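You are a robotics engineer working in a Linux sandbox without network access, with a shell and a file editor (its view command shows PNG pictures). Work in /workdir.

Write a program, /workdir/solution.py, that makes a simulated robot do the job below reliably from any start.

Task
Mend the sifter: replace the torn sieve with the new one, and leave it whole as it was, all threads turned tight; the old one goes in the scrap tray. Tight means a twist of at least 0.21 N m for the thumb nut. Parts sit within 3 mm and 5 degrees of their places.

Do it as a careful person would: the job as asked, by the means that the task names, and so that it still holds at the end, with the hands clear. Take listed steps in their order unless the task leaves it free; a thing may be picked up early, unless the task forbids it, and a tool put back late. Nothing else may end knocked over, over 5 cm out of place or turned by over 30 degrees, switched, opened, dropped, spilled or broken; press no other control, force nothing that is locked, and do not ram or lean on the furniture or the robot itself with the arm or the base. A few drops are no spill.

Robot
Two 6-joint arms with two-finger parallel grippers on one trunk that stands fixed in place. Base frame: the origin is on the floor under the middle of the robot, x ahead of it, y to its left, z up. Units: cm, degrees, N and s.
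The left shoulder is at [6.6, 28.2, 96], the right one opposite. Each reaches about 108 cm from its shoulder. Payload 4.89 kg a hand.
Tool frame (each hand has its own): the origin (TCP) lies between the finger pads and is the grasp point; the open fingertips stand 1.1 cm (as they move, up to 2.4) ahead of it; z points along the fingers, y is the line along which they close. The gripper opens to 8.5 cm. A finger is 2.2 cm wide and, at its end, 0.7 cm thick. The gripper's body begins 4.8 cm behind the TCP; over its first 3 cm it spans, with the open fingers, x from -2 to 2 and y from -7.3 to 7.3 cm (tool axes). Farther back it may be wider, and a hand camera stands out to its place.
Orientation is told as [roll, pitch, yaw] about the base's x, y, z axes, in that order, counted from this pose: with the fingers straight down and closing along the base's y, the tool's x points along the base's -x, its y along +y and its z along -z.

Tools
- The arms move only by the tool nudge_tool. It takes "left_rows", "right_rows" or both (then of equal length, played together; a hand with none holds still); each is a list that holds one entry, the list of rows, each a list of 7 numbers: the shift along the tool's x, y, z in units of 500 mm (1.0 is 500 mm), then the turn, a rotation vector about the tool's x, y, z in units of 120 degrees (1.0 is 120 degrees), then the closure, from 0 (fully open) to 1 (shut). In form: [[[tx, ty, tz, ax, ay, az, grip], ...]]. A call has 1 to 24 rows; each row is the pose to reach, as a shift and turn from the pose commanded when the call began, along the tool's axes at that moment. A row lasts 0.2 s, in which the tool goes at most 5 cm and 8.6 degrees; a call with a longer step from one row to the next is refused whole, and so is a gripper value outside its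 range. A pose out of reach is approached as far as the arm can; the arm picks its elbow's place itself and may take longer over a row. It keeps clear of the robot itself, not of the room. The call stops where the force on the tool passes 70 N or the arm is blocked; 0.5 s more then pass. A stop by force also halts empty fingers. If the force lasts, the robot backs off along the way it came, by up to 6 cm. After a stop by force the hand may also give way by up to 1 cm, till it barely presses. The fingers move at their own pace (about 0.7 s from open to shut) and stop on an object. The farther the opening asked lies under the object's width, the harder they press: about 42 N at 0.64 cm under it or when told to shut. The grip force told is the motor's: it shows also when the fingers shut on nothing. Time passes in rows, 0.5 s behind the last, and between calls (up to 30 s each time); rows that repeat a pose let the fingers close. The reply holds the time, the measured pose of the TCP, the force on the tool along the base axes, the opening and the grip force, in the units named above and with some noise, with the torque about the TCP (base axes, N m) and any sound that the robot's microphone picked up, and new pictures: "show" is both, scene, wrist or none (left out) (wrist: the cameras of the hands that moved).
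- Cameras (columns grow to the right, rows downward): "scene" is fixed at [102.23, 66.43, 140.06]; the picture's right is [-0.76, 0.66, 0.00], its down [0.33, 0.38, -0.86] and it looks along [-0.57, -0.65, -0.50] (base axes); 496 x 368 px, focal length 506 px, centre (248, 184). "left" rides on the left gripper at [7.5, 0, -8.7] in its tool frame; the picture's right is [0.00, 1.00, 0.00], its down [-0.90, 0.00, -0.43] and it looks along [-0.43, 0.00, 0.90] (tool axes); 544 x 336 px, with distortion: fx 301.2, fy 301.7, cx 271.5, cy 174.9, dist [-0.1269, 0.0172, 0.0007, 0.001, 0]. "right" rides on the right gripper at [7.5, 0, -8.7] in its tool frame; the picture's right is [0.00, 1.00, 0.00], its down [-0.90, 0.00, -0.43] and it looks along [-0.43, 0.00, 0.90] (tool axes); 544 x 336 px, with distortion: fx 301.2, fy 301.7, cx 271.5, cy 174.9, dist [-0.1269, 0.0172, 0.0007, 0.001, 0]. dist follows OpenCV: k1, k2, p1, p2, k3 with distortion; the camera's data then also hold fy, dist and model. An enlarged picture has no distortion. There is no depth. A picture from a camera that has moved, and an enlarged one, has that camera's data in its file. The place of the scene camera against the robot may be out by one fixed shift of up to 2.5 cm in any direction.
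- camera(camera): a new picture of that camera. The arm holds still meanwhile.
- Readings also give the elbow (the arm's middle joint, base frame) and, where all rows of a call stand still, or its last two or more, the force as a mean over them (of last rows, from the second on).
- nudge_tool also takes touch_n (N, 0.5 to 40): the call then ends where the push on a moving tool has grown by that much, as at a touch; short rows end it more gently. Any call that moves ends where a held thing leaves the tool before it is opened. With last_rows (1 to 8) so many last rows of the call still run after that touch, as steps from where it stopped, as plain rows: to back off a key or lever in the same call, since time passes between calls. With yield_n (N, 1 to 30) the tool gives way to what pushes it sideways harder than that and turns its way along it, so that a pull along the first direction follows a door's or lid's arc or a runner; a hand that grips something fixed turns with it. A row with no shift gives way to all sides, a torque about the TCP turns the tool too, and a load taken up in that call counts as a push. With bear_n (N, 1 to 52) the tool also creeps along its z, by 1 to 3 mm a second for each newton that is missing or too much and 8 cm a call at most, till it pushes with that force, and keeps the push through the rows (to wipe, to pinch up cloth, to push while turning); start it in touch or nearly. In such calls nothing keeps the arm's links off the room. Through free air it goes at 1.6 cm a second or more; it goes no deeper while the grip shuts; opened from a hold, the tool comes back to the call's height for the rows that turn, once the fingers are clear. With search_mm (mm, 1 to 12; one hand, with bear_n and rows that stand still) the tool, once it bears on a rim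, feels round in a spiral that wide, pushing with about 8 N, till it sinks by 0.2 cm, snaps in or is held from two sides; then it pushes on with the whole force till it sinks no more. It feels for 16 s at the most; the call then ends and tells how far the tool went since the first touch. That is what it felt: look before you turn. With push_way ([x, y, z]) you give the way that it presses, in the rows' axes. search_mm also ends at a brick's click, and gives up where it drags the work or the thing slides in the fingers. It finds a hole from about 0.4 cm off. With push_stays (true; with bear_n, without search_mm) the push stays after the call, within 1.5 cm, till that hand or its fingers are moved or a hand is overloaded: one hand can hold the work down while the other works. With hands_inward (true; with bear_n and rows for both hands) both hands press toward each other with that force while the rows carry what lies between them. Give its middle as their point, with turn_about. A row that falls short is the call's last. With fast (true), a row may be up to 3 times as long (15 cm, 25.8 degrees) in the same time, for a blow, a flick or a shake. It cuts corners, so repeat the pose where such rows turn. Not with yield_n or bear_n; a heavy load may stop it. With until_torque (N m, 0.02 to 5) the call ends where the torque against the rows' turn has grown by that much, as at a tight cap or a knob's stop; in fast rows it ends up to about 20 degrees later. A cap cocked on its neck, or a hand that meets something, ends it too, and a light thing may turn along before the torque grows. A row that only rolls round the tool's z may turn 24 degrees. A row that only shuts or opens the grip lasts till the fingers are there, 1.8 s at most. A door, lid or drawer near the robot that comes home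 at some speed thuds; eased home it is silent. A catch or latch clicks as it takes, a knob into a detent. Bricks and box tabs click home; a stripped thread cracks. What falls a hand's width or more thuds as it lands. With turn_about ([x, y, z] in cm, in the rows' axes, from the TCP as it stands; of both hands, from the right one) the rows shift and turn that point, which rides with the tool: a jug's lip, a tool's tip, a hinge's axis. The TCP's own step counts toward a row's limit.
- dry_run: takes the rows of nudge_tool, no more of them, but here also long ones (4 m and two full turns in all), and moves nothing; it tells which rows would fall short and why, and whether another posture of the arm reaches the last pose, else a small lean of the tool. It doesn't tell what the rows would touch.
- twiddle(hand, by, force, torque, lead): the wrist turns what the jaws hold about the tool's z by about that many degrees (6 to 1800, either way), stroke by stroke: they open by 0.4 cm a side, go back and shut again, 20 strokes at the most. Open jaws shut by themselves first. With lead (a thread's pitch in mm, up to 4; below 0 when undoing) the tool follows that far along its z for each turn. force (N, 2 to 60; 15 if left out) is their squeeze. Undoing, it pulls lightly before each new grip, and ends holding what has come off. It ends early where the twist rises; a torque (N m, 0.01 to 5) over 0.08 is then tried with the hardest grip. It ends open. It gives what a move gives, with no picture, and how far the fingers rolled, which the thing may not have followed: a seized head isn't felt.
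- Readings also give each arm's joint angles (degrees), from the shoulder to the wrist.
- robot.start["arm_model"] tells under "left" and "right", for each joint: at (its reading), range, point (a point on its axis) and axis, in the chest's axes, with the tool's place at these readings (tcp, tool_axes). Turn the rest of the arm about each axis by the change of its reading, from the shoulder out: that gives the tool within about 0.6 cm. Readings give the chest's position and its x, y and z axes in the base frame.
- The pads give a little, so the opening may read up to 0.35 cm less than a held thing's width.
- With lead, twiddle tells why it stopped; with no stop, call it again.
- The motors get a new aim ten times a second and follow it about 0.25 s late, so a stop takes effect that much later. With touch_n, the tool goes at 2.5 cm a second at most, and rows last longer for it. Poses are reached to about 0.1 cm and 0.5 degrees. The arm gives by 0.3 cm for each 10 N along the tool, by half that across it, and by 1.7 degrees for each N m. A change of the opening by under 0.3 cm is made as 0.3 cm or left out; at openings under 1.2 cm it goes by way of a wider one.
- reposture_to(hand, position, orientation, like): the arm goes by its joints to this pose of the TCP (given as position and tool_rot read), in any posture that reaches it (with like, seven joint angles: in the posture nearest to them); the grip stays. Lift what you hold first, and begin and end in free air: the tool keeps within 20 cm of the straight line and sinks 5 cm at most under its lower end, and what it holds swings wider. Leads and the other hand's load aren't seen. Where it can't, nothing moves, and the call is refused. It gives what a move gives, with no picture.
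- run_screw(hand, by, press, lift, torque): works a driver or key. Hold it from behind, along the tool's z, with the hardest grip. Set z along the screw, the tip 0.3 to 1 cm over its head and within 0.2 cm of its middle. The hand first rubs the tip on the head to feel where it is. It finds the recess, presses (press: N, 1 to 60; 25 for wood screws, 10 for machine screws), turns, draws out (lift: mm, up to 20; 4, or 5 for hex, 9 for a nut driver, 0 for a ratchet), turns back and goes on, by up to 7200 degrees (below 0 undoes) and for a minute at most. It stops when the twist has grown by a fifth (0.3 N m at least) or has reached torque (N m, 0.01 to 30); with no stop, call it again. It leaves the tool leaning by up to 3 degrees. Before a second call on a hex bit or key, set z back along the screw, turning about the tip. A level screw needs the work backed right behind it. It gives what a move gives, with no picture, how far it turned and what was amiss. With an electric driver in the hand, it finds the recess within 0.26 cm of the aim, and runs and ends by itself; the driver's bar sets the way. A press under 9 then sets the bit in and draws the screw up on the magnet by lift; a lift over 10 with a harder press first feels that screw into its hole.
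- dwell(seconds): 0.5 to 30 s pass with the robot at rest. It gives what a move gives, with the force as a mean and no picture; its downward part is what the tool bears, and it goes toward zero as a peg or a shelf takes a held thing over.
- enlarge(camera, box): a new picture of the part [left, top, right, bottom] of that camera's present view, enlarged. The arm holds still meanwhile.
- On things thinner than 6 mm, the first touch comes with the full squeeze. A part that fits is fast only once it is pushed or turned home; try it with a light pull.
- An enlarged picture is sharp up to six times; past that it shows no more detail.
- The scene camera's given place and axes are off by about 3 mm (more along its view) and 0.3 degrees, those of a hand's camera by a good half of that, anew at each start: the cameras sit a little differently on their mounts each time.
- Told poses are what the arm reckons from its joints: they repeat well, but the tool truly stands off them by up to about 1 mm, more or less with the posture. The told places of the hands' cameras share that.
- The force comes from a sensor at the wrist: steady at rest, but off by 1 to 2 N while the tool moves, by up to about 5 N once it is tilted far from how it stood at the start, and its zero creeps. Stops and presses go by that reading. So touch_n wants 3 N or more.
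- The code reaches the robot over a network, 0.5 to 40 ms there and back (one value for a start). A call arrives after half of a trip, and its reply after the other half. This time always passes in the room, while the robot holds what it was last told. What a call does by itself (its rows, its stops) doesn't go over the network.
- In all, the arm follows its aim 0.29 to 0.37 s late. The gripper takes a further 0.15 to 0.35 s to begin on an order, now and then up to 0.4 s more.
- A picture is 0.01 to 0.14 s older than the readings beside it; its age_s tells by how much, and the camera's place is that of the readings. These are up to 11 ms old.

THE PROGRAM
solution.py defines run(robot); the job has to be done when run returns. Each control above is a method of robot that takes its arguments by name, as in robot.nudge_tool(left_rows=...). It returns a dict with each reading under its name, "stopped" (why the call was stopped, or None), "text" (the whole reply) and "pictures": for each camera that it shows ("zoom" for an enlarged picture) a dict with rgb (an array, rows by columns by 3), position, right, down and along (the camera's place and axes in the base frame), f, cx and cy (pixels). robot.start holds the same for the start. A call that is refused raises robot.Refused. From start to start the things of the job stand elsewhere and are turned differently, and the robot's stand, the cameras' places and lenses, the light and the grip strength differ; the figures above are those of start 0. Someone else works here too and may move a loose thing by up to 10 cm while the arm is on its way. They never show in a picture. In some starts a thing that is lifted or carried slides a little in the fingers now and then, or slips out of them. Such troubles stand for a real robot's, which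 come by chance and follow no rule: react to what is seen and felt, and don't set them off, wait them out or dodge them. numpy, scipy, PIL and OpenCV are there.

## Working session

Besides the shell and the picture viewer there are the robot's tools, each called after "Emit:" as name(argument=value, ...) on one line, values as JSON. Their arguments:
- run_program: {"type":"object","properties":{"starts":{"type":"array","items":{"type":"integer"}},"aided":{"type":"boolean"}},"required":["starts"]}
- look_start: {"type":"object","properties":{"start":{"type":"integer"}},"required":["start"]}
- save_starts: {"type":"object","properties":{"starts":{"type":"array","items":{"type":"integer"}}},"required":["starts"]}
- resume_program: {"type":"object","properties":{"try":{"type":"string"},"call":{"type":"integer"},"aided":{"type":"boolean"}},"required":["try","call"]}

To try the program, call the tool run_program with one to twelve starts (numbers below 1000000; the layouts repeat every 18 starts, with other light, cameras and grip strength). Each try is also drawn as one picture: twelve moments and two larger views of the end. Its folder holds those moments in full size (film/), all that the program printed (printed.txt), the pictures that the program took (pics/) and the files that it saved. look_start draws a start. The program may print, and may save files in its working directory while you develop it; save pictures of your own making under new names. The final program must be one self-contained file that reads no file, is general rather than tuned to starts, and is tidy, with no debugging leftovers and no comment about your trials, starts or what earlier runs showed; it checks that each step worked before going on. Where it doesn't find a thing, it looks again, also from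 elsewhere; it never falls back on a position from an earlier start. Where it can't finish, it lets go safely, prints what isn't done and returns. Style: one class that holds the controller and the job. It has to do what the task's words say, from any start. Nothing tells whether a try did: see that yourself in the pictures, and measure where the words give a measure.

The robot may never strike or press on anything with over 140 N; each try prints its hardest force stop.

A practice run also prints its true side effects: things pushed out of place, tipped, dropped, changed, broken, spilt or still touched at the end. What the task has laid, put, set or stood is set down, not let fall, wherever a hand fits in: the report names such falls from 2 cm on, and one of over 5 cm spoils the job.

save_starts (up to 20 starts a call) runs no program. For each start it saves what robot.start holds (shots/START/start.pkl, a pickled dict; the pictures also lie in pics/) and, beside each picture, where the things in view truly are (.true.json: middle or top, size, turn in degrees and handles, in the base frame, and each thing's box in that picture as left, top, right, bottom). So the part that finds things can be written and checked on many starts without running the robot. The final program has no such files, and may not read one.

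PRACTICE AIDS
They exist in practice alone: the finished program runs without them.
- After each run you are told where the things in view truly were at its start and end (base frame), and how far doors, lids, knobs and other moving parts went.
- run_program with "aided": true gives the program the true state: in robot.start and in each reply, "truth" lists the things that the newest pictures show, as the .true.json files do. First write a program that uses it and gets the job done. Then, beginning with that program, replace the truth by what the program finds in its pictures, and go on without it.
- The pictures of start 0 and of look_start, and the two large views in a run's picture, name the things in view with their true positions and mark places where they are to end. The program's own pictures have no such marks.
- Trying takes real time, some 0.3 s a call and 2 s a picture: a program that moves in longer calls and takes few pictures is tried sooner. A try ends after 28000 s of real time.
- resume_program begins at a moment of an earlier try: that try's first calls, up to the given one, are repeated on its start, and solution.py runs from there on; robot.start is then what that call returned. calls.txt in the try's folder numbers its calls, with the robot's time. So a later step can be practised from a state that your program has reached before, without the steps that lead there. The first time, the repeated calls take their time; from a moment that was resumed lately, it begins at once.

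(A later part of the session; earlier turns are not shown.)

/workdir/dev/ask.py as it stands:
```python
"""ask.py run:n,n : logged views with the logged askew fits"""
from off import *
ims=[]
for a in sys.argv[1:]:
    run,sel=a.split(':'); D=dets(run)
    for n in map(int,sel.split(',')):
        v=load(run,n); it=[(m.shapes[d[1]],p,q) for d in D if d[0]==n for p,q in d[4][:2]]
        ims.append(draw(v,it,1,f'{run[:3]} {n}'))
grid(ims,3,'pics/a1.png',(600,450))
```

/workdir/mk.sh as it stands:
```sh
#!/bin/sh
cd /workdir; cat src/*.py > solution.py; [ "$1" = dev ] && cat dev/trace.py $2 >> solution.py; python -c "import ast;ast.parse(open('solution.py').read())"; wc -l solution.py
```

View /workdir/pics/a1.png

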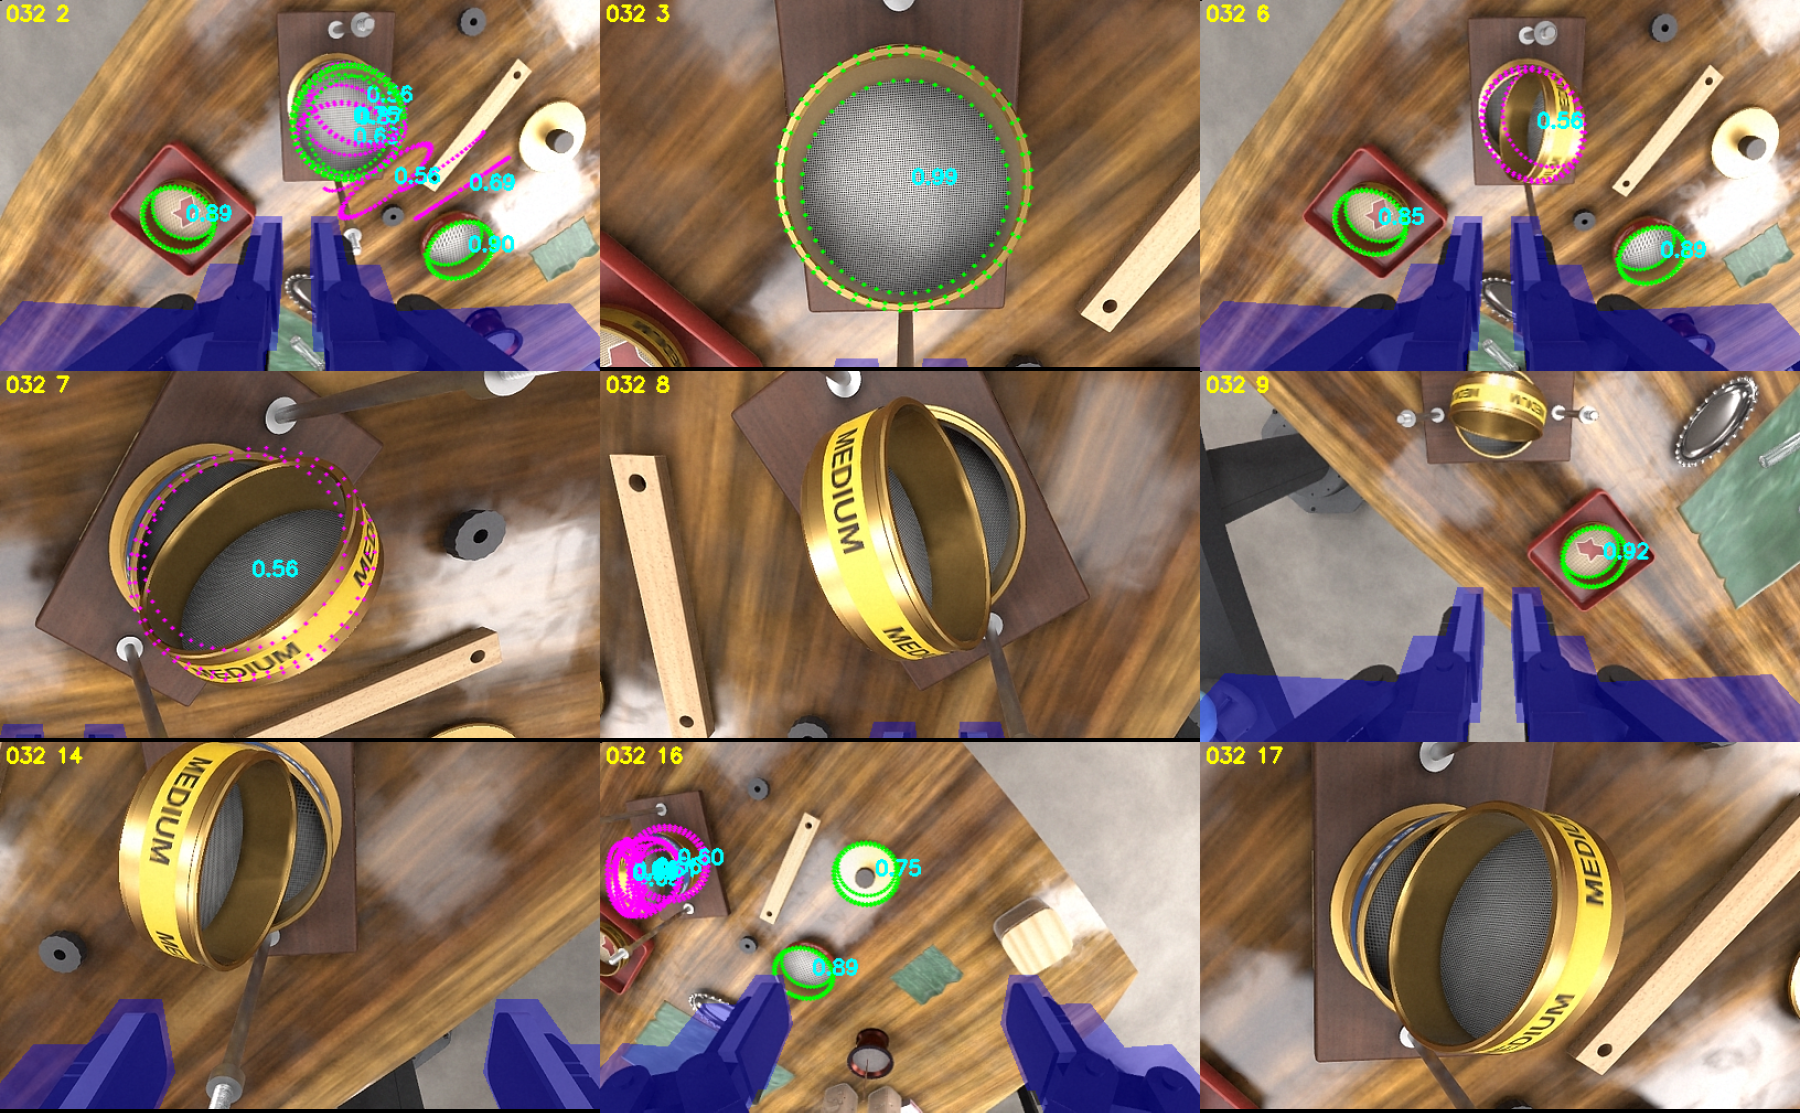

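```bash
cd /workdir && grep -l "slipped" runs/*/log.txt runs/*/printed.txt 2>/dev/null | head -40; for r in runs/0[01]*_start*/ runs/025*/; do if [ -f $r/log.txt ]; then n=$(grep -c "slipped" $r/log.txt); [ $n -gt 0 ] && echo $r $(grep "slipped" $r/log.txt | head -3 | cut -c1-90); fi; done; ls runs | wc -l; ls runs
```

```text
runs/015_start109/log.txt
runs/015_start115/log.txt
runs/015_start125/log.txt
runs/020_start1084/log.txt
runs/020_start1085/log.txt
runs/021_start1082/log.txt
runs/022_start1082/log.txt
runs/023_start1082/log.txt
runs/024_start1082/log.txt
runs/030_start2024/log.txt
runs/031_start2024/log.txt
runs/032_start2024/log.txt
runs/015_start109/printed.txt
runs/015_start115/printed.txt
runs/015_start125/printed.txt
runs/020_start1084/printed.txt
runs/020_start1085/printed.txt
runs/021_start1082/printed.txt
runs/022_start1082/printed.txt
runs/023_start1082/printed.txt
runs/024_start1082/printed.txt
runs/030_start2024/printed.txt
runs/031_start2024/printed.txt
runs/032_start2024/printed.txt
runs/015_start109/ Trying again to unscrew the first nut: the first nut has slipped out of the fingers Trying again to put on the lid: the lid has slipped out of the fingers Trying again to screw the first nut tight: the first nut has slipped out of the fingers
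runs/015_start115/ Trying again to screw the second nut tight: the second nut has slipped out of the fingers Trying again to screw the second nut tight: the second nut has slipped out of the fingers
runs/015_start125/ Trying again to screw the first nut tight: the first nut has slipped out of the fingers
49
002_start0
003_start0
004_start0
005_start0
006_start0
007_start0
008_start0
009_start0
010_start0
011_start0
012_start100
012_start103
013_start100
013_start103
014_start100
014_start103
015_start109
015_start115
015_start119
015_start125
016_start115
016_start125
017_start125
018_start125
019_start125
020_start1082
020_start1083
020_start1084
020_start1085
020_start1086
020_start1089
021_start1082
022_start1082
023_start1082
024_start1082
025_start1085
025_start2016
025_start2024
025_start2028
025_start2030
025_start2031
025_start2032
026_start2024
027_start2024
028_start2024
029_start2024
030_start2024
031_start2024
032_start2024
```

```bash
cd /workdir && ./mk.sh dev && cat dev/rep.py
```

```text
1413 solution.py
"""short report on runs: messages, weak detections, odd gauges, moved things"""
import sys,re,pickle,glob,os,numpy as np
for pat in sys.argv[1:]:
  for d in sorted(glob.glob(f'/workdir/runs/{pat}*')):
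    L=open(d+'/log.txt').read().split('\n'); out=[]
    for l in L:
        l2=l.strip().replace('0.0 0.0 ','')
        if l.startswith(('Trying','Giving','Trace','While')) or 'NOTE' in l or 'FOUND' in l or 'DROP' in l or 'tip_over' in l: out.append(l2[:200])
        elif 'GAUGE' in l:
            v=[float(x) for x in re.findall(r'-?\d+\.\d+',l.split('<')[1])]
            if max(map(abs,v[:3]))>.28 or max(map(abs,v[3:6]))>1.8 or v[7]<.76: out.append(l2)
        elif ' detect(' in l and not re.search(r' (35 False|14 False|9 False|True)\) ->',l):
            q=re.findall(r'>,([\d.]+)\)',l)
            if not q or float(q[0])<.74: out.append(l2[:130])
        elif ' set_down(' in l:
            g=float(re.search(r'-> (-?[\d.]+)',l).group(1))
            if abs(g)>.22: out.append(l2[:130])
        elif 'calibrate(' in l: out.append(l2.split('-> None')[1])
    tw=re.findall(r'twist of ([\d.]+)','\n'.join(L)); print('==',os.path.basename(d),'done',sum(l.startswith('Done') for l in L),'twist',tw)
    for o in out[:int(os.environ.get('N',25))]: print('  ',o)
    T=pickle.load(open(d+'/trace.pkl','rb')).get('truth',[]); last={}
    for c,t,tr in T:
        for x in tr:
            if 'centre' in x and x['name'] not in ('thumb nut','banana leaf'):
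                p=np.array(x['centre']); n=x['name']
                if n in last and abs(p[2]-last[n][0][2])<.15 and abs(x['foot_top_z'][0]-76)<.12 and np.hypot(*(p-last[n][0])[:2])>1.2: print('   MOVED',n,last[n],p,c,x['yaw'])
                last[n]=(p,c,x['yaw'])
```

Emit:
run_program(starts=[3000,3001,3002,3003,3004,3005,3006,3007,3008,3009,3010,3011], aided=true)

```text
start 3000: the program ran to its end; ended at 978 s after 521 calls; force stops 0; side effects: none; picture: runs/033_start3000/film.png
truly, at the start (base frame, cm): sifter stand middle [75.9, 15.8, 86.0], turned -59.0 degrees; sieve pan middle [75.9, 15.8, 79.7], turned -59.0 degrees; blue sieve middle [75.9, 15.8, 82.9], turned -59.0 degrees; new sieve middle [63.8, 34.9, 77.9], turned -14.0 degrees; red sieve middle [75.9, 15.8, 89.3], turned -59.0 degrees; sieve lid middle [75.9, 15.8, 92.2], turned -59.0 degrees; clamp bar middle [75.9, 15.8, 94.4], turned -59.0 degrees; thumb nut middle [71.7, 22.7, 95.9], turned -59.0 degrees; thumb nut middle [80.0, 9.0, 95.9], turned -59.0 degrees; torn sieve middle [75.9, 15.8, 86.1], turned -59.0 degrees; scrap tray top [94.0, -12.0, 76.4], turned -45.0 degrees
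truly, at the end (base frame, cm): sifter stand middle [75.9, 15.9, 86.0], turned -59.0 degrees; sieve pan middle [76.0, 15.9, 79.7], turned -59.0 degrees; blue sieve middle [76.0, 15.9, 82.9], turned -59.0 degrees; new sieve middle [76.0, 15.9, 86.1], turned -73.0 degrees; red sieve middle [76.0, 15.9, 89.3], turned -58.0 degrees; sieve lid middle [76.0, 15.9, 92.2], turned -54.0 degrees; clamp bar middle [75.9, 15.9, 94.4], turned -59.0 degrees; thumb nut middle [71.8, 22.8, 95.9], turned 25.0 degrees; thumb nut middle [80.0, 9.1, 95.9], turned 29.0 degrees; torn sieve middle [93.9, -12.1, 78.3], turned -106.0 degrees

start 3001: the program ran to its end; ended at 958 s after 530 calls; force stops 0; side effects: none; picture: runs/033_start3001/film.png
truly, at the start (base frame, cm): sifter stand middle [69.8, -0.8, 86.0], turned -80.0 degrees; sieve pan middle [69.8, -0.8, 79.7], turned -80.0 degrees; blue sieve middle [69.8, -0.8, 82.9], turned -80.0 degrees; new sieve middle [54.5, 25.2, 77.9], turned 78.0 degrees; red sieve middle [69.8, -0.8, 89.3], turned -80.0 degrees; sieve lid middle [69.8, -0.8, 92.2], turned -80.0 degrees; clamp bar middle [69.8, -0.8, 94.4], turned -80.0 degrees; thumb nut middle [68.3, 7.0, 95.9], turned -80.0 degrees; thumb nut middle [71.2, -8.7, 95.9], turned -80.0 degrees; torn sieve middle [69.8, -0.8, 86.1], turned -80.0 degrees; scrap tray top [90.5, -15.6, 76.4], turned -45.0 degrees
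truly, at the end (base frame, cm): sifter stand middle [69.9, -0.7, 86.0], turned -81.0 degrees; sieve pan middle [70.0, -0.7, 79.7], turned -81.0 degrees; blue sieve middle [70.0, -0.7, 82.9], turned -81.0 degrees; new sieve middle [70.0, -0.7, 86.1], turned -4.0 degrees; red sieve middle [70.0, -0.7, 89.3], turned -81.0 degrees; sieve lid middle [70.0, -0.6, 92.2], turned -81.0 degrees; clamp bar middle [69.9, -0.7, 94.4], turned -81.0 degrees; thumb nut middle [68.7, 7.2, 95.9], turned 2.0 degrees; thumb nut middle [71.2, -8.6, 95.9], turned -88.0 degrees; torn sieve middle [89.0, -14.3, 78.3], turned 35.0 degrees; scrap tray top [90.5, -15.6, 76.4], turned -45.0 degrees

start 3002: the program ran to its end; ended at 1006 s after 552 calls; force stops 0; side effects: none; picture: runs/033_start3002/film.png
truly, at the start (base frame, cm): sifter stand middle [77.5, 10.8, 86.0], turned -86.0 degrees; sieve pan middle [77.5, 10.8, 79.7], turned -86.0 degrees; blue sieve middle [77.5, 10.8, 82.9], turned -86.0 degrees; new sieve middle [63.2, 28.4, 77.9], turned 38.0 degrees; red sieve middle [77.5, 10.8, 89.3], turned -86.0 degrees; sieve lid middle [77.5, 10.8, 92.2], turned -86.0 degrees; clamp bar middle [77.5, 10.8, 94.4], turned -86.0 degrees; thumb nut middle [77.1, 18.8, 95.9], turned -86.0 degrees; thumb nut middle [78.0, 2.8, 95.9], turned -86.0 degrees; torn sieve middle [77.5, 10.8, 86.1], turned -86.0 degrees; scrap tray top [87.0, -12.0, 76.4], turned -45.0 degrees
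truly, at the end (base frame, cm): sifter stand middle [77.4, 10.8, 86.0], turned -87.0 degrees; sieve pan middle [77.4, 10.8, 79.7], turned -87.0 degrees; blue sieve middle [77.4, 10.8, 82.9], turned -87.0 degrees; new sieve middle [77.4, 10.8, 86.1], turned -45.0 degrees; red sieve middle [77.4, 10.8, 89.3], turned -88.0 degrees; sieve lid middle [77.4, 10.8, 92.2], turned -87.0 degrees; clamp bar middle [77.4, 10.7, 94.4], turned -87.0 degrees; thumb nut middle [77.0, 18.8, 95.9], turned -6.0 degrees; thumb nut middle [77.8, 2.8, 95.9], turned -83.0 degrees; torn sieve middle [87.1, -11.9, 78.3], turned 34.0 degrees; scrap tray top [87.0, -12.0, 76.4], turned -45.0 degrees
Trying again to put on the new sieve: the new sieve has slipped out of the fingers
Trying again to put on the new sieve: the new sieve has slipped out of the fingers

start 3003: the program ran to its end; ended at 953 s after 529 calls; force stops 0; side effects: none; picture: runs/033_start3003/film.png
truly, at the start (base frame, cm): sifter stand middle [72.0, 5.2, 86.0], turned -81.0 degrees; sieve pan middle [72.0, 5.2, 79.7], turned -81.0 degrees; blue sieve middle [72.0, 5.2, 82.9], turned -81.0 degrees; new sieve middle [57.8, 24.4, 77.9], turned 155.0 degrees; red sieve middle [72.0, 5.2, 89.3], turned -81.0 degrees; sieve lid middle [72.0, 5.2, 92.2], turned -81.0 degrees; clamp bar middle [72.0, 5.2, 94.4], turned -81.0 degrees; thumb nut middle [70.7, 13.1, 95.9], turned -81.0 degrees; thumb nut middle [73.3, -2.7, 95.9], turned -81.0 degrees; torn sieve middle [72.0, 5.2, 86.1], turned -81.0 degrees; scrap tray top [94.0, -12.0, 76.4], turned -45.0 degrees
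truly, at the end (base frame, cm): sifter stand middle [71.8, 5.0, 86.0], turned -81.0 degrees; sieve pan middle [71.8, 5.0, 79.7], turned -81.0 degrees; blue sieve middle [71.8, 5.0, 82.9], turned -81.0 degrees; new sieve middle [71.8, 5.0, 86.2], turned 75.0 degrees; red sieve middle [71.8, 5.0, 89.4], turned -77.0 degrees; sieve lid middle [71.9, 5.0, 92.3], turned -78.0 degrees; clamp bar middle [71.8, 5.0, 94.5], turned -81.0 degrees; thumb nut middle [70.5, 12.9, 95.9], turned 22.0 degrees; thumb nut middle [73.1, -2.9, 96.0], turned 30.0 degrees; torn sieve middle [93.9, -11.9, 78.3], turned -65.0 degrees; scrap tray top [94.0, -12.0, 76.4], turned -45.0 degrees

start 3004: the program ran to its end; ended at 919 s after 528 calls; force stops 0; side effects: none; picture: runs/033_start3004/film.png
truly, at the start (base frame, cm): sifter stand middle [64.6, 2.9, 86.0], turned -18.0 degrees; sieve pan middle [64.6, 2.9, 79.7], turned -18.0 degrees; blue sieve middle [64.6, 2.9, 82.9], turned -18.0 degrees; new sieve middle [56.8, 32.6, 77.9], turned -139.0 degrees; red sieve middle [64.6, 2.9, 89.3], turned -18.0 degrees; sieve lid middle [64.6, 2.9, 92.2], turned -18.0 degrees; clamp bar middle [64.6, 2.9, 94.4], turned -18.0 degrees; thumb nut middle [57.0, 5.3, 95.9], turned -18.0 degrees; thumb nut middle [72.2, 0.5, 95.9], turned -18.0 degrees; torn sieve middle [64.6, 2.9, 86.1], turned -18.0 degrees; scrap tray top [83.4, -8.5, 76.4], turned -45.0 degrees
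truly, at the end (base frame, cm): sifter stand middle [64.7, 3.0, 86.0], turned -19.0 degrees; sieve pan middle [64.7, 3.1, 79.7], turned -19.0 degrees; blue sieve middle [64.8, 3.1, 82.9], turned -19.0 degrees; new sieve middle [64.8, 3.1, 86.1], turned -156.0 degrees; red sieve middle [64.8, 3.1, 89.3], turned -19.0 degrees; sieve lid middle [64.8, 3.1, 92.2], turned -19.0 degrees; clamp bar middle [64.7, 3.1, 94.5], turned -19.0 degrees; thumb nut middle [57.1, 5.6, 95.9], turned 68.0 degrees; thumb nut middle [72.2, 0.5, 96.0], turned 93.0 degrees; torn sieve middle [83.3, -8.5, 78.3], turned -5.0 degrees; scrap tray top [83.4, -8.5, 76.4], turned -45.0 degrees
Trying again to put on the clamp bar: the clamp bar does not go home

start 3005: the program ran to its end; ended at 1319 s after 675 calls; force stops 0; side effects: none; picture: runs/033_start3005/film.png
truly, at the start (base frame, cm): sifter stand middle [79.7, 4.4, 86.0], turned -51.0 degrees; sieve pan middle [79.7, 4.4, 79.7], turned -51.0 degrees; blue sieve middle [79.7, 4.4, 82.9], turned -51.0 degrees; new sieve middle [82.7, 24.7, 77.9], turned 7.0 degrees; red sieve middle [79.7, 4.4, 89.3], turned -51.0 degrees; sieve lid middle [79.7, 4.4, 92.2], turned -51.0 degrees; clamp bar middle [79.7, 4.4, 94.4], turned -51.0 degrees; thumb nut middle [74.6, 10.6, 95.9], turned -51.0 degrees; thumb nut middle [84.7, -1.8, 95.9], turned -51.0 degrees; torn sieve middle [79.7, 4.4, 86.1], turned -51.0 degrees; scrap tray top [101.1, -12.0, 76.4], turned -45.0 degrees
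truly, at the end (base frame, cm): sifter stand middle [80.4, 3.3, 86.0], turned -47.0 degrees; sieve pan middle [80.4, 3.3, 79.7], turned -47.0 degrees; blue sieve middle [80.4, 3.3, 82.9], turned -47.0 degrees; new sieve middle [80.4, 3.3, 86.2], turned -42.0 degrees; red sieve middle [80.4, 3.3, 89.4], turned -45.0 degrees; sieve lid middle [80.4, 3.4, 92.3], turned -46.0 degrees; clamp bar middle [80.4, 3.2, 94.5], turned -47.0 degrees; thumb nut middle [85.8, -2.6, 96.0], turned 34.0 degrees; torn sieve middle [100.9, -11.9, 78.3], turned -28.0 degrees; scrap tray top [101.1, -12.0, 76.4], turned -45.0 degrees

start 3006: the program ran to its end; ended at 922 s after 500 calls; force stops 0; side effects: none; picture: runs/033_start3006/film.png
truly, at the start (base frame, cm): sifter stand middle [55.7, 17.3, 86.0], turned -62.0 degrees; sieve pan middle [55.7, 17.3, 79.7], turned -62.0 degrees; blue sieve middle [55.7, 17.3, 82.9], turned -62.0 degrees; new sieve middle [36.6, 32.4, 77.9], turned -114.0 degrees; red sieve middle [55.7, 17.3, 89.3], turned -62.0 degrees; sieve lid middle [55.7, 17.3, 92.2], turned -62.0 degrees; clamp bar middle [55.7, 17.3, 94.4], turned -62.0 degrees; thumb nut middle [51.8, 24.4, 95.9], turned -62.0 degrees; thumb nut middle [59.5, 10.3, 95.9], turned -62.0 degrees; torn sieve middle [55.7, 17.3, 86.1], turned -62.0 degrees; scrap tray top [79.9, -5.0, 76.4], turned -45.0 degrees
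truly, at the end (base frame, cm): sifter stand middle [55.7, 17.4, 86.0], turned -62.0 degrees; sieve pan middle [55.6, 17.4, 79.7], turned -61.0 degrees; blue sieve middle [55.6, 17.4, 82.9], turned -61.0 degrees; new sieve middle [55.6, 17.4, 86.1], turned -179.0 degrees; red sieve middle [55.6, 17.4, 89.4], turned -63.0 degrees; sieve lid middle [55.6, 17.4, 92.2], turned -61.0 degrees; clamp bar middle [55.7, 17.4, 94.4], turned -62.0 degrees; thumb nut middle [51.9, 24.4, 95.9], turned 26.0 degrees; thumb nut middle [59.5, 10.4, 95.9], turned 23.0 degrees; torn sieve middle [80.0, -4.8, 78.3], turned 145.0 degrees; scrap tray top [79.9, -5.0, 76.4], turned -45.0 degrees

start 3007: the program ran to its end; ended at 968 s after 534 calls; force stops 0; side effects: none; picture: runs/033_start3007/film.png
truly, at the start (base frame, cm): sifter stand middle [83.1, 21.3, 86.0], turned -122.0 degrees; sieve pan middle [83.1, 21.3, 79.7], turned -122.0 degrees; blue sieve middle [83.1, 21.3, 82.9], turned -122.0 degrees; new sieve middle [60.6, 24.7, 77.9], turned 167.0 degrees; red sieve middle [83.1, 21.3, 89.3], turned -122.0 degrees; sieve lid middle [83.1, 21.3, 92.2], turned -122.0 degrees; clamp bar middle [83.1, 21.3, 94.4], turned -122.0 degrees; thumb nut middle [87.4, 28.1, 95.9], turned -122.0 degrees; thumb nut middle [78.8, 14.6, 95.9], turned -122.0 degrees; torn sieve middle [83.1, 21.3, 86.1], turned -122.0 degrees; scrap tray top [94.0, -12.0, 76.4], turned -45.0 degrees
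truly, at the end (base frame, cm): sifter stand middle [82.7, 21.5, 86.0], turned -125.0 degrees; sieve pan middle [82.6, 21.5, 79.7], turned -125.0 degrees; blue sieve middle [82.6, 21.5, 82.9], turned -125.0 degrees; new sieve middle [82.6, 21.5, 86.1], turned -140.0 degrees; red sieve middle [82.6, 21.5, 89.3], turned -125.0 degrees; sieve lid middle [82.6, 21.6, 92.2], turned -125.0 degrees; clamp bar middle [82.8, 21.5, 94.4], turned -126.0 degrees; thumb nut middle [87.3, 28.0, 95.9], turned -45.0 degrees; thumb nut middle [78.1, 15.0, 95.9], turned -48.0 degrees; torn sieve middle [93.9, -11.9, 78.3], turned -94.0 degrees; scrap tray top [94.0, -12.0, 76.4], turned -45.0 degrees

start 3008: the program ran to its end; ended at 940 s after 516 calls; force stops 0; side effects: none; picture: runs/033_start3008/film.png
truly, at the start (base frame, cm): sifter stand middle [66.5, 19.6, 86.0], turned -53.0 degrees; sieve pan middle [66.5, 19.6, 79.7], turned -53.0 degrees; blue sieve middle [66.5, 19.6, 82.9], turned -53.0 degrees; new sieve middle [50.2, 37.3, 77.9], turned 60.0 degrees; red sieve middle [66.5, 19.6, 89.3], turned -53.0 degrees; sieve lid middle [66.5, 19.6, 92.2], turned -53.0 degrees; clamp bar middle [66.5, 19.6, 94.4], turned -53.0 degrees; thumb nut middle [61.7, 26.0, 95.9], turned -53.0 degrees; thumb nut middle [71.4, 13.3, 95.9], turned -53.0 degrees; torn sieve middle [66.5, 19.6, 86.1], turned -53.0 degrees; scrap tray top [87.0, -5.0, 76.4], turned -45.0 degrees
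truly, at the end (base frame, cm): sifter stand middle [66.3, 19.7, 86.0], turned -54.0 degrees; sieve pan middle [66.2, 19.7, 79.7], turned -54.0 degrees; blue sieve middle [66.1, 19.7, 82.9], turned -54.0 degrees; new sieve middle [66.1, 19.7, 86.1], turned 6.0 degrees; red sieve middle [66.1, 19.7, 89.3], turned -54.0 degrees; sieve lid middle [66.1, 19.7, 92.2], turned -55.0 degrees; clamp bar middle [66.2, 19.8, 94.5], turned -55.0 degrees; thumb nut middle [61.6, 26.2, 96.0], turned 57.0 degrees; thumb nut middle [70.9, 13.2, 96.0], turned -47.0 degrees; torn sieve middle [87.1, -4.9, 78.3], turned -117.0 degrees; scrap tray top [87.0, -5.0, 76.4], turned -45.0 degrees
Trying again to put on the upper sieve: the upper sieve does not go home

start 3009: the program ran to its end; ended at 1031 s after 560 calls; force stops 0; side effects: none; picture: runs/033_start3009/film.png
truly, at the start (base frame, cm): sifter stand middle [56.5, 10.3, 86.0], turned -14.0 degrees; sieve pan middle [56.5, 10.3, 79.7], turned -14.0 degrees; blue sieve middle [56.5, 10.3, 82.9], turned -14.0 degrees; new sieve middle [68.1, 35.9, 77.9], turned -71.0 degrees; red sieve middle [56.5, 10.3, 89.3], turned -14.0 degrees; sieve lid middle [56.5, 10.3, 92.2], turned -14.0 degrees; clamp bar middle [56.5, 10.3, 94.4], turned -14.0 degrees; thumb nut middle [48.7, 12.2, 95.9], turned -14.0 degrees; thumb nut middle [64.3, 8.4, 95.9], turned -14.0 degrees; torn sieve middle [56.5, 10.3, 86.1], turned -14.0 degrees; scrap tray top [79.9, -5.0, 76.4], turned -45.0 degrees
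truly, at the end (base frame, cm): sifter stand middle [56.5, 10.6, 86.0], turned -13.0 degrees; sieve pan middle [56.6, 10.6, 79.7], turned -14.0 degrees; blue sieve middle [56.6, 10.6, 82.9], turned -14.0 degrees; new sieve middle [56.6, 10.6, 86.1], turned -86.0 degrees; red sieve middle [56.6, 10.6, 89.3], turned -14.0 degrees; sieve lid middle [56.6, 10.7, 92.2], turned -11.0 degrees; clamp bar middle [56.6, 10.6, 94.5], turned -13.0 degrees; thumb nut middle [48.8, 12.5, 96.0], turned 99.0 degrees; thumb nut middle [64.3, 8.7, 96.0], turned 70.0 degrees; torn sieve middle [79.7, -4.9, 78.3], turned -35.0 degrees; scrap tray top [79.9, -5.0, 76.4], turned -45.0 degrees
Trying again to screw the second nut tight: the second nut has slipped out of the fingers
Trying again to turn the second nut over: the spot for the second nut is not free
Trying again to screw the second nut tight: the second nut had to be turned over
Trying again to screw the second nut tight: the second nut had to be turned over

start 3010: the program ran to its end; ended at 568 s after 266 calls; force stops 0; side effects: none; picture: runs/033_start3010/film.png
truly, at the start (base frame, cm): sifter stand middle [61.1, 11.4, 86.0], turned -112.0 degrees; sieve pan middle [61.1, 11.4, 79.7], turned -112.0 degrees; blue sieve middle [61.1, 11.4, 82.9], turned -112.0 degrees; new sieve middle [40.4, 22.3, 77.9], turned -3.0 degrees; red sieve middle [61.1, 11.4, 89.3], turned -112.0 degrees; sieve lid middle [61.1, 11.4, 92.2], turned -112.0 degrees; clamp bar middle [61.1, 11.4, 94.4], turned -112.0 degrees; thumb nut middle [64.1, 18.8, 95.9], turned -112.0 degrees; thumb nut middle [58.2, 3.9, 95.9], turned -112.0 degrees; torn sieve middle [61.1, 11.4, 86.1], turned -112.0 degrees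; scrap tray top [79.9, -12.0, 76.4], turned -45.0 degrees
truly, at the end (base frame, cm): sifter stand middle [61.2, 11.4, 86.0], turned -112.0 degrees; sieve pan middle [61.2, 11.4, 79.7], turned -112.0 degrees; blue sieve middle [61.2, 11.4, 82.9], turned -112.0 degrees; new sieve middle [40.3, 22.3, 77.9], turned -3.0 degrees; red sieve middle [61.2, 11.4, 89.3], turned -112.0 degrees; sieve lid middle [61.2, 11.4, 92.2], turned -112.0 degrees; clamp bar middle [54.1, 27.1, 76.7], turned -116.0 degrees; thumb nut middle [66.8, 29.1, 76.8], turned -64.0 degrees; thumb nut middle [50.9, 30.6, 76.8], turned -76.0 degrees; torn sieve middle [61.2, 11.4, 86.1], turned -112.0 degrees; scrap tray top [79.9, -12.0, 76.4], turned -45.0 degrees
Trying again to take off the clamp bar: the clamp bar has slipped out of the fingers
Trying again to take off the clamp bar: the fingers have missed the clamp bar
Trying again to take off the clamp bar: the fingers have missed the clamp bar
Trying again to take off the clamp bar: the fingers have missed the clamp bar
Trying again to take off the clamp bar: the fingers have missed the clamp bar
Trying again to take off the clamp bar: the fingers have missed the clamp bar
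Trying again to take off the clamp bar: the fingers have missed the clamp bar
Trying again to take off the clamp bar: the fingers have missed the clamp bar
Trying again to take off the clamp bar: the fingers have missed the clamp bar
Trying again to take off the clamp bar: the fingers have missed the clamp bar
Trying again to take off the clamp bar: the fingers have missed the clamp bar
Trying again to take off the clamp bar: the fingers have missed the clamp bar
Giving up: could not take off the clamp bar. Not done: take off the clamp bar; take off the lid; take off the upper sieve; put the torn sieve in the tray; put on the new sieve; put on the upper sieve; put on the lid; put on the clamp bar; screw the first nut tight; screw the second nut tight

start 3011: the program ran to its end; ended at 988 s after 547 calls; force stops 0; side effects: none; picture: runs/033_start3011/film.png
truly, at the start (base frame, cm): sifter stand middle [65.0, 9.4, 86.0], turned -31.0 degrees; sieve pan middle [65.0, 9.4, 79.7], turned -31.0 degrees; blue sieve middle [65.0, 9.4, 82.9], turned -31.0 degrees; new sieve middle [49.8, 29.5, 77.9], turned -17.0 degrees; red sieve middle [65.0, 9.4, 89.3], turned -31.0 degrees; sieve lid middle [65.0, 9.4, 92.2], turned -31.0 degrees; clamp bar middle [65.0, 9.4, 94.4], turned -31.0 degrees; thumb nut middle [58.1, 13.5, 95.9], turned -31.0 degrees; thumb nut middle [71.9, 5.3, 95.9], turned -31.0 degrees; torn sieve middle [65.0, 9.4, 86.1], turned -31.0 degrees; scrap tray top [87.0, -5.0, 76.4], turned -45.0 degrees
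truly, at the end (base frame, cm): sifter stand middle [65.0, 9.5, 86.0], turned -30.0 degrees; sieve pan middle [64.9, 9.5, 79.7], turned -30.0 degrees; blue sieve middle [64.9, 9.5, 82.9], turned -30.0 degrees; new sieve middle [64.9, 9.5, 86.1], turned -44.0 degrees; red sieve middle [64.9, 9.5, 89.3], turned -29.0 degrees; sieve lid middle [64.9, 9.4, 92.2], turned -50.0 degrees; clamp bar middle [65.0, 9.5, 94.4], turned -30.0 degrees; thumb nut middle [58.0, 13.5, 95.9], turned 60.0 degrees; thumb nut middle [71.9, 5.6, 95.9], turned -116.0 degrees; torn sieve middle [87.1, -4.8, 78.3], turned -76.0 degrees
Trying again to put on the lid: the lid is not where it was
```

```bash
cd /workdir && N=14 python dev/rep.py 033 | cut -c1-210
```

```text
== 033_start3000 done 13 twist []
    [ 0.119 -0.085  0.277  0.057  0.128 -0.161]
   377.6 GAUGE lid <0.01 0.02 -0.29|-0.5 -0.0 0.0> q0.92/0.92 w3.01 v40
    [-0.076  0.039  0.331  0.042 -0.135 -0.038]
   555.3 c289 detect(view66 sieve <75.87 15.85 88.10|-58.5> 1.50 False) -> ((<75.69 15.85 88.10|-58.5>,0.68))
   624.6 GAUGE lid <-0.05 0.02 0.03|0.3 -2.0 0.0> q0.97/0.97 w3.01 v77
   624.6 c329 set_down(<75.99 15.77 93.70|-58.5> 0.70) -> 0.34 <75.98 15.75 94.91|-0.6 -0.1 -58.4> F[0.0, 1.7, 1.6] T0.0 w3.01/18
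== 033_start3001 done 13 twist []
    [-0.155 -0.027  0.011  0.061 -0.067 -0.22 ]
   c111 NOTE ['left hand out of reach, approached as far as the arm can: row 11 (row 11: joint 6 at its end (1 is at the shoulder); short by 0.2 cm and 25.0 degrees)']
    [-0.226  0.052  0.082 -0.038  0.059 -0.043]
   481.2 c262 detect(view60 tray <87.23 -14.71 79.00|-45.5> 1.50 False) -> ()
   489.8 c265 detect(view61 tray <87.23 -14.71 79.00|-45.5> 1.50 False) -> ((<89.16 -14.43 79.00|-44.9>,0.68))
== 033_start3002 done 13 twist []
    [-0.043 -0.011  0.184 -0.099 -0.11  -0.098]
   c112 NOTE ['left hand out of reach, approached as far as the arm can: row 11 (row 11: joint 6 at its end (1 is at the shoulder); short by 0.1 cm and 10.0 degrees)']
    [-0.064  0.037 -0.098 -0.005  0.026 -0.238]
   c281 NOTE ['heard: thud', 'stopped in row 7 (right hand): the held thing left the tool; the commanded pose is now the measured one']
   Trying again to put on the new sieve: the new sieve has slipped out of the fingers
   FOUND new sieve sieve <64.56 25.74 79.90|0.0> views 66-67 21s new(64.5 25.8 77.9 y42 t0)
   c293 NOTE ['stopped in row 6 (right hand): the held thing left the tool; the commanded pose is now the measured one']
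   Trying again to put on the new sieve: the new sieve has slipped out of the fingers
   FOUND new sieve sieve <63.95 17.01 79.90|0.0> views 70-71 16s new(63.9 17.0 77.9 y41 t0)
   623.1 GAUGE upper sieve <0.02 -0.01 -0.70|1.0 0.2 -0.0> q0.91/0.91 w0.42 v81
== 033_start3003 done 13 twist []
    [ 0.047  0.149 -0.097  0.078  0.157 -0.248]
    [ 0.207 -0.092  0.186 -0.001  0.055  0.159]
   466.9 c255 detect(view57 tray <93.47 -12.71 79.00|-45.2> 1.50 False) -> ()
   483.0 GAUGE torn sieve <0.09 -0.03 -0.47|-0.7 0.3 -0.0> q0.77/0.97 w0.42 v59
   527.5 GAUGE new sieve <-0.04 -0.05 -0.64|-0.2 -0.0 -0.0> q0.91/0.91 w0.42 v68
   581.8 c317 set_down(<71.85 5.03 91.30|-80.2> 0.70) -> 0.32 <76.61 5.90 91.86|1.1 -0.2 100.1> F[1.4, -1.0, 0.3] T0.03 w0.46/37
== 033_start3004 done 13 twist []
    [-0.04   0.012  0.204  0.062 -0.016 -0.012]
    [ 0.268 -0.034  0.081 -0.019 -0.11  -0.008]
   502.4 GAUGE new sieve <0.00 0.00 0.00|--0.0> q0.65/0.71 w0.45 v65
   543.8 c303 set_down(<64.79 3.12 91.30|-17.5> 0.70) -> 0.27 <66.28 7.54 91.90|-0.6 0.1 -17.6> F[0.1, 0.7, 0.4] T-0.04 w0.45/35
   615.5 c350 set_down(<64.70 3.11 95.10|-18.2> 2.30) -> 2.35 <64.80 3.13 98.67|-0.4 -0.5 -18.2> F[0.2, 0.9, 0.7] T-0.02 w2.61/18
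   Trying again to put on the clamp bar: the clamp bar does not go home
== 033_start3005 done 13 twist []
    [ 0.113 -0.09   0.089  0.017  0.254  0.007]
    [-0.072 -0.121  0.248 -0.043 -0.151 -0.034]
   870.4 c455 set_down(<80.00 4.08 95.10|-50.8> 2.30) -> 0.30 <80.03 4.05 96.56|0.1 -0.5 -51.0> F[0.1, -0.3, 1.3] T-0.02 w2.59/22
== 033_start3006 done 13 twist []
    [-0.08  -0.025 -0.201 -0.047  0.231  0.213]
== 033_start3007 done 13 twist []
    [-0.002 -0.031  0.11  -0.055 -0.219 -0.014]
   434.7 GAUGE torn sieve <-0.04 -0.02 -0.63|0.5 0.0 -0.0> q0.95/0.95 w0.40 v50
    [ 0.016 -0.008  0.179 -0.01   0.306  0.119]
   584.2 GAUGE upper sieve <-0.03 0.03 -0.49|0.8 0.4 -0.0> q0.94/0.94 w0.40 v75
== 033_start3008 done 13 twist []
    [ 0.22  -0.123 -0.218 -0.064  0.052 -0.002]
   c110 NOTE ['left hand out of reach, approached as far as the arm can: row 10 (row 10: joint 6 at its end (1 is at the shoulder); short by 0.1 cm and 12.0 degrees)']
   508.3 c271 set_down(<66.16 19.54 88.10|-54.0> 0.70) -> 0.25 <69.95 22.44 88.62|0.9 -0.4 126.3> F[0.1, 0.4, 0.8] T0.04 w0.42/33
   545.7 GAUGE upper sieve <0.02 -0.02 -0.08|-1.9 1.9 0.0> q0.87/0.87 w0.46 v67
   545.7 c294 set_down(<66.07 19.59 91.30|-54.0> 0.70) -> 0.80 <69.84 22.39 92.13|2.0 -1.0 126.1> F[-0.3, -0.2, 1.6] T0.02 w0.46/33
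   Trying again to put on the upper sieve: the upper sieve does not go home
   563.9 c304 set_down(<66.08 19.57 91.30|-54.0> 0.70) -> 0.33 <69.93 22.44 91.88|0.3 1.1 126.2> F[0.2, 0.0, -0.1] T0.05 w0.42/32
== 033_start3009 done 13 twist []
    [ 0.053  0.075 -0.156  0.069  0.04   0.037]
   393.5 GAUGE upper sieve <-0.01 -0.01 -0.66|-0.6 0.8 0.0> q0.97/0.97 w0.41 v45
   539.6 GAUGE lid <0.18 0.01 -0.49|0.3 -0.7 0.0> q0.95/0.95 w3.00 v69
   c422 NOTE ['heard: thud', 'stopped in row 4 (left hand): the held thing left the tool; the commanded pose is now the measured one']
   Trying again to screw the second nut tight: the second nut has slipped out of the fingers
   FOUND second nut upturned nut <77.55 27.77 77.60|-0.1> views 95-96 20s thumb(48.6 12.9 96.0 y96 t0) thumb(77.5 27.7 76.8 y-175 t180)
   c437 NOTE ["left hand out of reach, approached as far as the arm can: row 18 (row 18: the arm would meet the robot's body; short by 1.5 cm and 2.0 degrees)"]
   797.2 GAUGE second nut <0.15 -0.02 -0.24|-0.2 -5.1 0.0> q0.72/0.82 w3.00 v99
   c439 NOTE ["left hand out of reach, approached as far as the arm can: row 1 (row 1: the arm would meet the robot's body; short by 2.0 cm and 3.0 degrees)"]
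   c440 NOTE ["left hand out of reach, approached as far as the arm can: row 1 (row 1: the arm would meet the robot's body; short by 1.6 cm and 2.0 degrees)"]
   c441 NOTE ["left hand out of reach, approached as far as the arm can: row 3 (row 3: the arm would meet the robot's body; short by 0.4 cm and 1.0 degrees)"]
   c442 NOTE ["left hand out of reach, approached as far as the arm can: row 3 (row 3: the arm would meet the robot's body; short by 0.4 cm and 1.0 degrees)"]
   c443 NOTE ["left hand out of reach, approached as far as the arm can: row 3 (row 3: the arm would meet the robot's body; short by 0.3 cm and 0.0 degrees)"]
   c444 NOTE ["left hand out of reach, approached as far as the arm can: row 3 (row 3: the arm would meet the robot's body; short by 0.4 cm and 0.0 degrees)"]
== 033_start3010 done 3 twist []
    [-0.14   0.083  0.075  0.054  0.034 -0.028]
   c173 NOTE ['heard: thud', 'stopped in row 6 (left hand): the held thing left the tool; the commanded pose is now the measured one']
   Trying again to take off the clamp bar: the clamp bar has slipped out of the fingers
   FOUND clamp bar bar <53.59 26.11 79.48|19.5 1.6 64.2> views 35-36 66s clamp(54.1 27.1 76.7 y-116 t180)
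   Trying again to take off the clamp bar: the fingers have missed the clamp bar
   385.5 c187 detect(view38 bar <53.90 25.96 79.48|19.5 1.5 64.4> 1.50 False) -> ((<54.36 26.81 79.48|19.5 1.5 64.3>,0.68))
   Trying again to take off the clamp bar: the fingers have missed the clamp bar
   404.1 c195 detect(view39 bar <54.36 26.81 79.48|19.5 1.5 64.3> 1.50 False) -> ((<53.99 25.99 79.48|19.5 1.5 64.5>,0.71),(<54.40 26
   Trying again to take off the clamp bar: the fingers have missed the clamp bar
   421.9 c203 detect(view40 bar <53.99 25.99 79.48|19.5 1.5 64.5> 1.50 False) -> ((<53.95 25.97 79.48|19.5 1.5 64.4>,0.72),(<54.37 26
   Trying again to take off the clamp bar: the fingers have missed the clamp bar
   440.0 c211 detect(view41 bar <53.95 25.97 79.48|19.5 1.5 64.4> 1.50 False) -> ((<53.96 25.97 79.48|19.5 1.5 64.4>,0.70))
   Trying again to take off the clamp bar: the fingers have missed the clamp bar
   458.3 c219 detect(view42 bar <53.96 25.97 79.48|19.5 1.5 64.4> 1.50 False) -> ((<53.94 25.96 79.48|19.5 1.5 64.4>,0.72))
== 033_start3011 done 13 twist []
    [-0.014  0.163 -0.083 -0.009  0.035 -0.188]
   c110 NOTE ['left hand out of reach, approached as far as the arm can: row 9 (row 9: joint 6 at its end (1 is at the shoulder); short by 0.1 cm and 18.0 degrees)']
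    [ 0.133  0.092  0.044  0.003  0.128 -0.102]
   538.3 GAUGE new sieve <-0.13 0.03 -0.58|0.5 -0.3 0.0> q0.88/0.88 w0.41 v68
   550.5 GAUGE new sieve <0.03 0.05 -0.30|0.3 -0.3 0.0> q0.85/0.85 w0.41 v69
   585.4 GAUGE upper sieve <-0.00 0.06 -0.68|0.5 -0.2 0.0> q0.70/0.82 w0.41 v74
   602.8 c329 detect(view77 lid <85.07 34.03 79.00|-20.0> 1.50 False) -> ()
   604.4 c331 detect(view78 lid <85.07 34.03 79.00|-20.0> 1.50 False) -> ()
   613.7 c334 detect(view79 lid <85.07 34.03 79.00|-20.0> 1.50 False) -> ()
   Trying again to put on the lid: the lid is not where it was
   FOUND lid lid <86.84 39.18 79.00|0.0> views 80-81 11s sieve(86.9 39.1 77.5 y-20 t0)
   MOVED sieve lid (array([85. , 34. , 77.5]), 327, -20.0) [86.9 39.1 77.5] 328 -20.0
```

```bash
cd /workdir && grep -n "detect(view3[5-9]\|detect(view40\|close_on" runs/033_start3010/log.txt | sed -n '/view35/,$p' | cut -c1-250 | head -14; python dev/ask.py 033_start3010:35,36,37,38 033_start3001:60,61
```

```text
157:   326.1 c175 detect(view35 bar <67.74 30.68 77.40|0.0 0.0 0.0> 26.65 True) -> ((<54.05 26.99 77.40|0.0 0.0 64.3>,1.00),(<72.64 23.41 77.44|-5.4 -9.6 -48.1>,0.63),(<53.20 25.24 77.40|0.0 0.0 64.3>,0.59)) 
158:   326.1 c175 detect(view35 bar <58.29 25.63 77.40|0.0 0.0 0.0> 10 True) -> ((<54.05 26.99 77.40|0.0 0.0 64.3>,1.00),(<53.43 25.59 81.27|26.8 -0.7 64.3>,0.83),(<52.63 23.99 78.73|15.8 0.5 64.3>,0.66)) 
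159:   326.1 c175 detect(view35 bar <61.09 11.40 94.40|0.0 0.0 67.9> 10 True) -> () 
160:   326.1 c175 detect(view35 bar <61.09 11.40 91.60|0.0 0.0 67.9> 10 True) -> ((<71.63 17.06 90.19|15.3 0.1 133.2>,0.57)) 
161:   357.9 c177 detect(view36 bar <53.43 25.59 81.27|0.0 0.0 64.3> 2.00 True) -> ((<54.09 27.06 77.33|0.5 -0.5 64.3>,1.00),(<53.59 26.11 79.48|19.5 1.6 64.2>,0.79),(<53.15 25.27 80.87|25.8 -0.1 64.3>,0.68)) 
162:   357.9 c177 detect(view36 bar <53.43 25.59 81.27|26.8 -0.7 64.3> 2.00 True) -> ((<54.08 27.06 77.37|2.5 -0.3 64.3>,1.00),(<54.04 27.01 78.62|14.9 -3.9 64.3>,0.80),(<53.15 25.27 80.87|25.9 -0.1 64.3>,0.68)) 
164:   367.4 c179 detect(view37 bar <53.59 26.11 79.48|19.5 1.6 64.2> 1.50 False) -> ((<53.90 25.96 79.48|19.5 1.5 64.4>,0.79),(<54.31 26.83 79.48|19.5 1.5 64.3>,0.76),(<53.12 24.36 79.48|19.5 1.5 64.4>,0.55)) 
168:   385.5 c187 detect(view38 bar <53.90 25.96 79.48|19.5 1.5 64.4> 1.50 False) -> ((<54.36 26.81 79.48|19.5 1.5 64.3>,0.68)) 
172:   404.1 c195 detect(view39 bar <54.36 26.81 79.48|19.5 1.5 64.3> 1.50 False) -> ((<53.99 25.99 79.48|19.5 1.5 64.5>,0.71),(<54.40 26.86 79.48|19.5 1.6 64.3>,0.63)) 
176:   421.9 c203 detect(view40 bar <53.99 25.99 79.48|19.5 1.5 64.5> 1.50 False) -> ((<53.95 25.97 79.48|19.5 1.5 64.4>,0.72),(<54.37 26.84 79.48|19.5 1.5 64.3>,0.67)) 
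```

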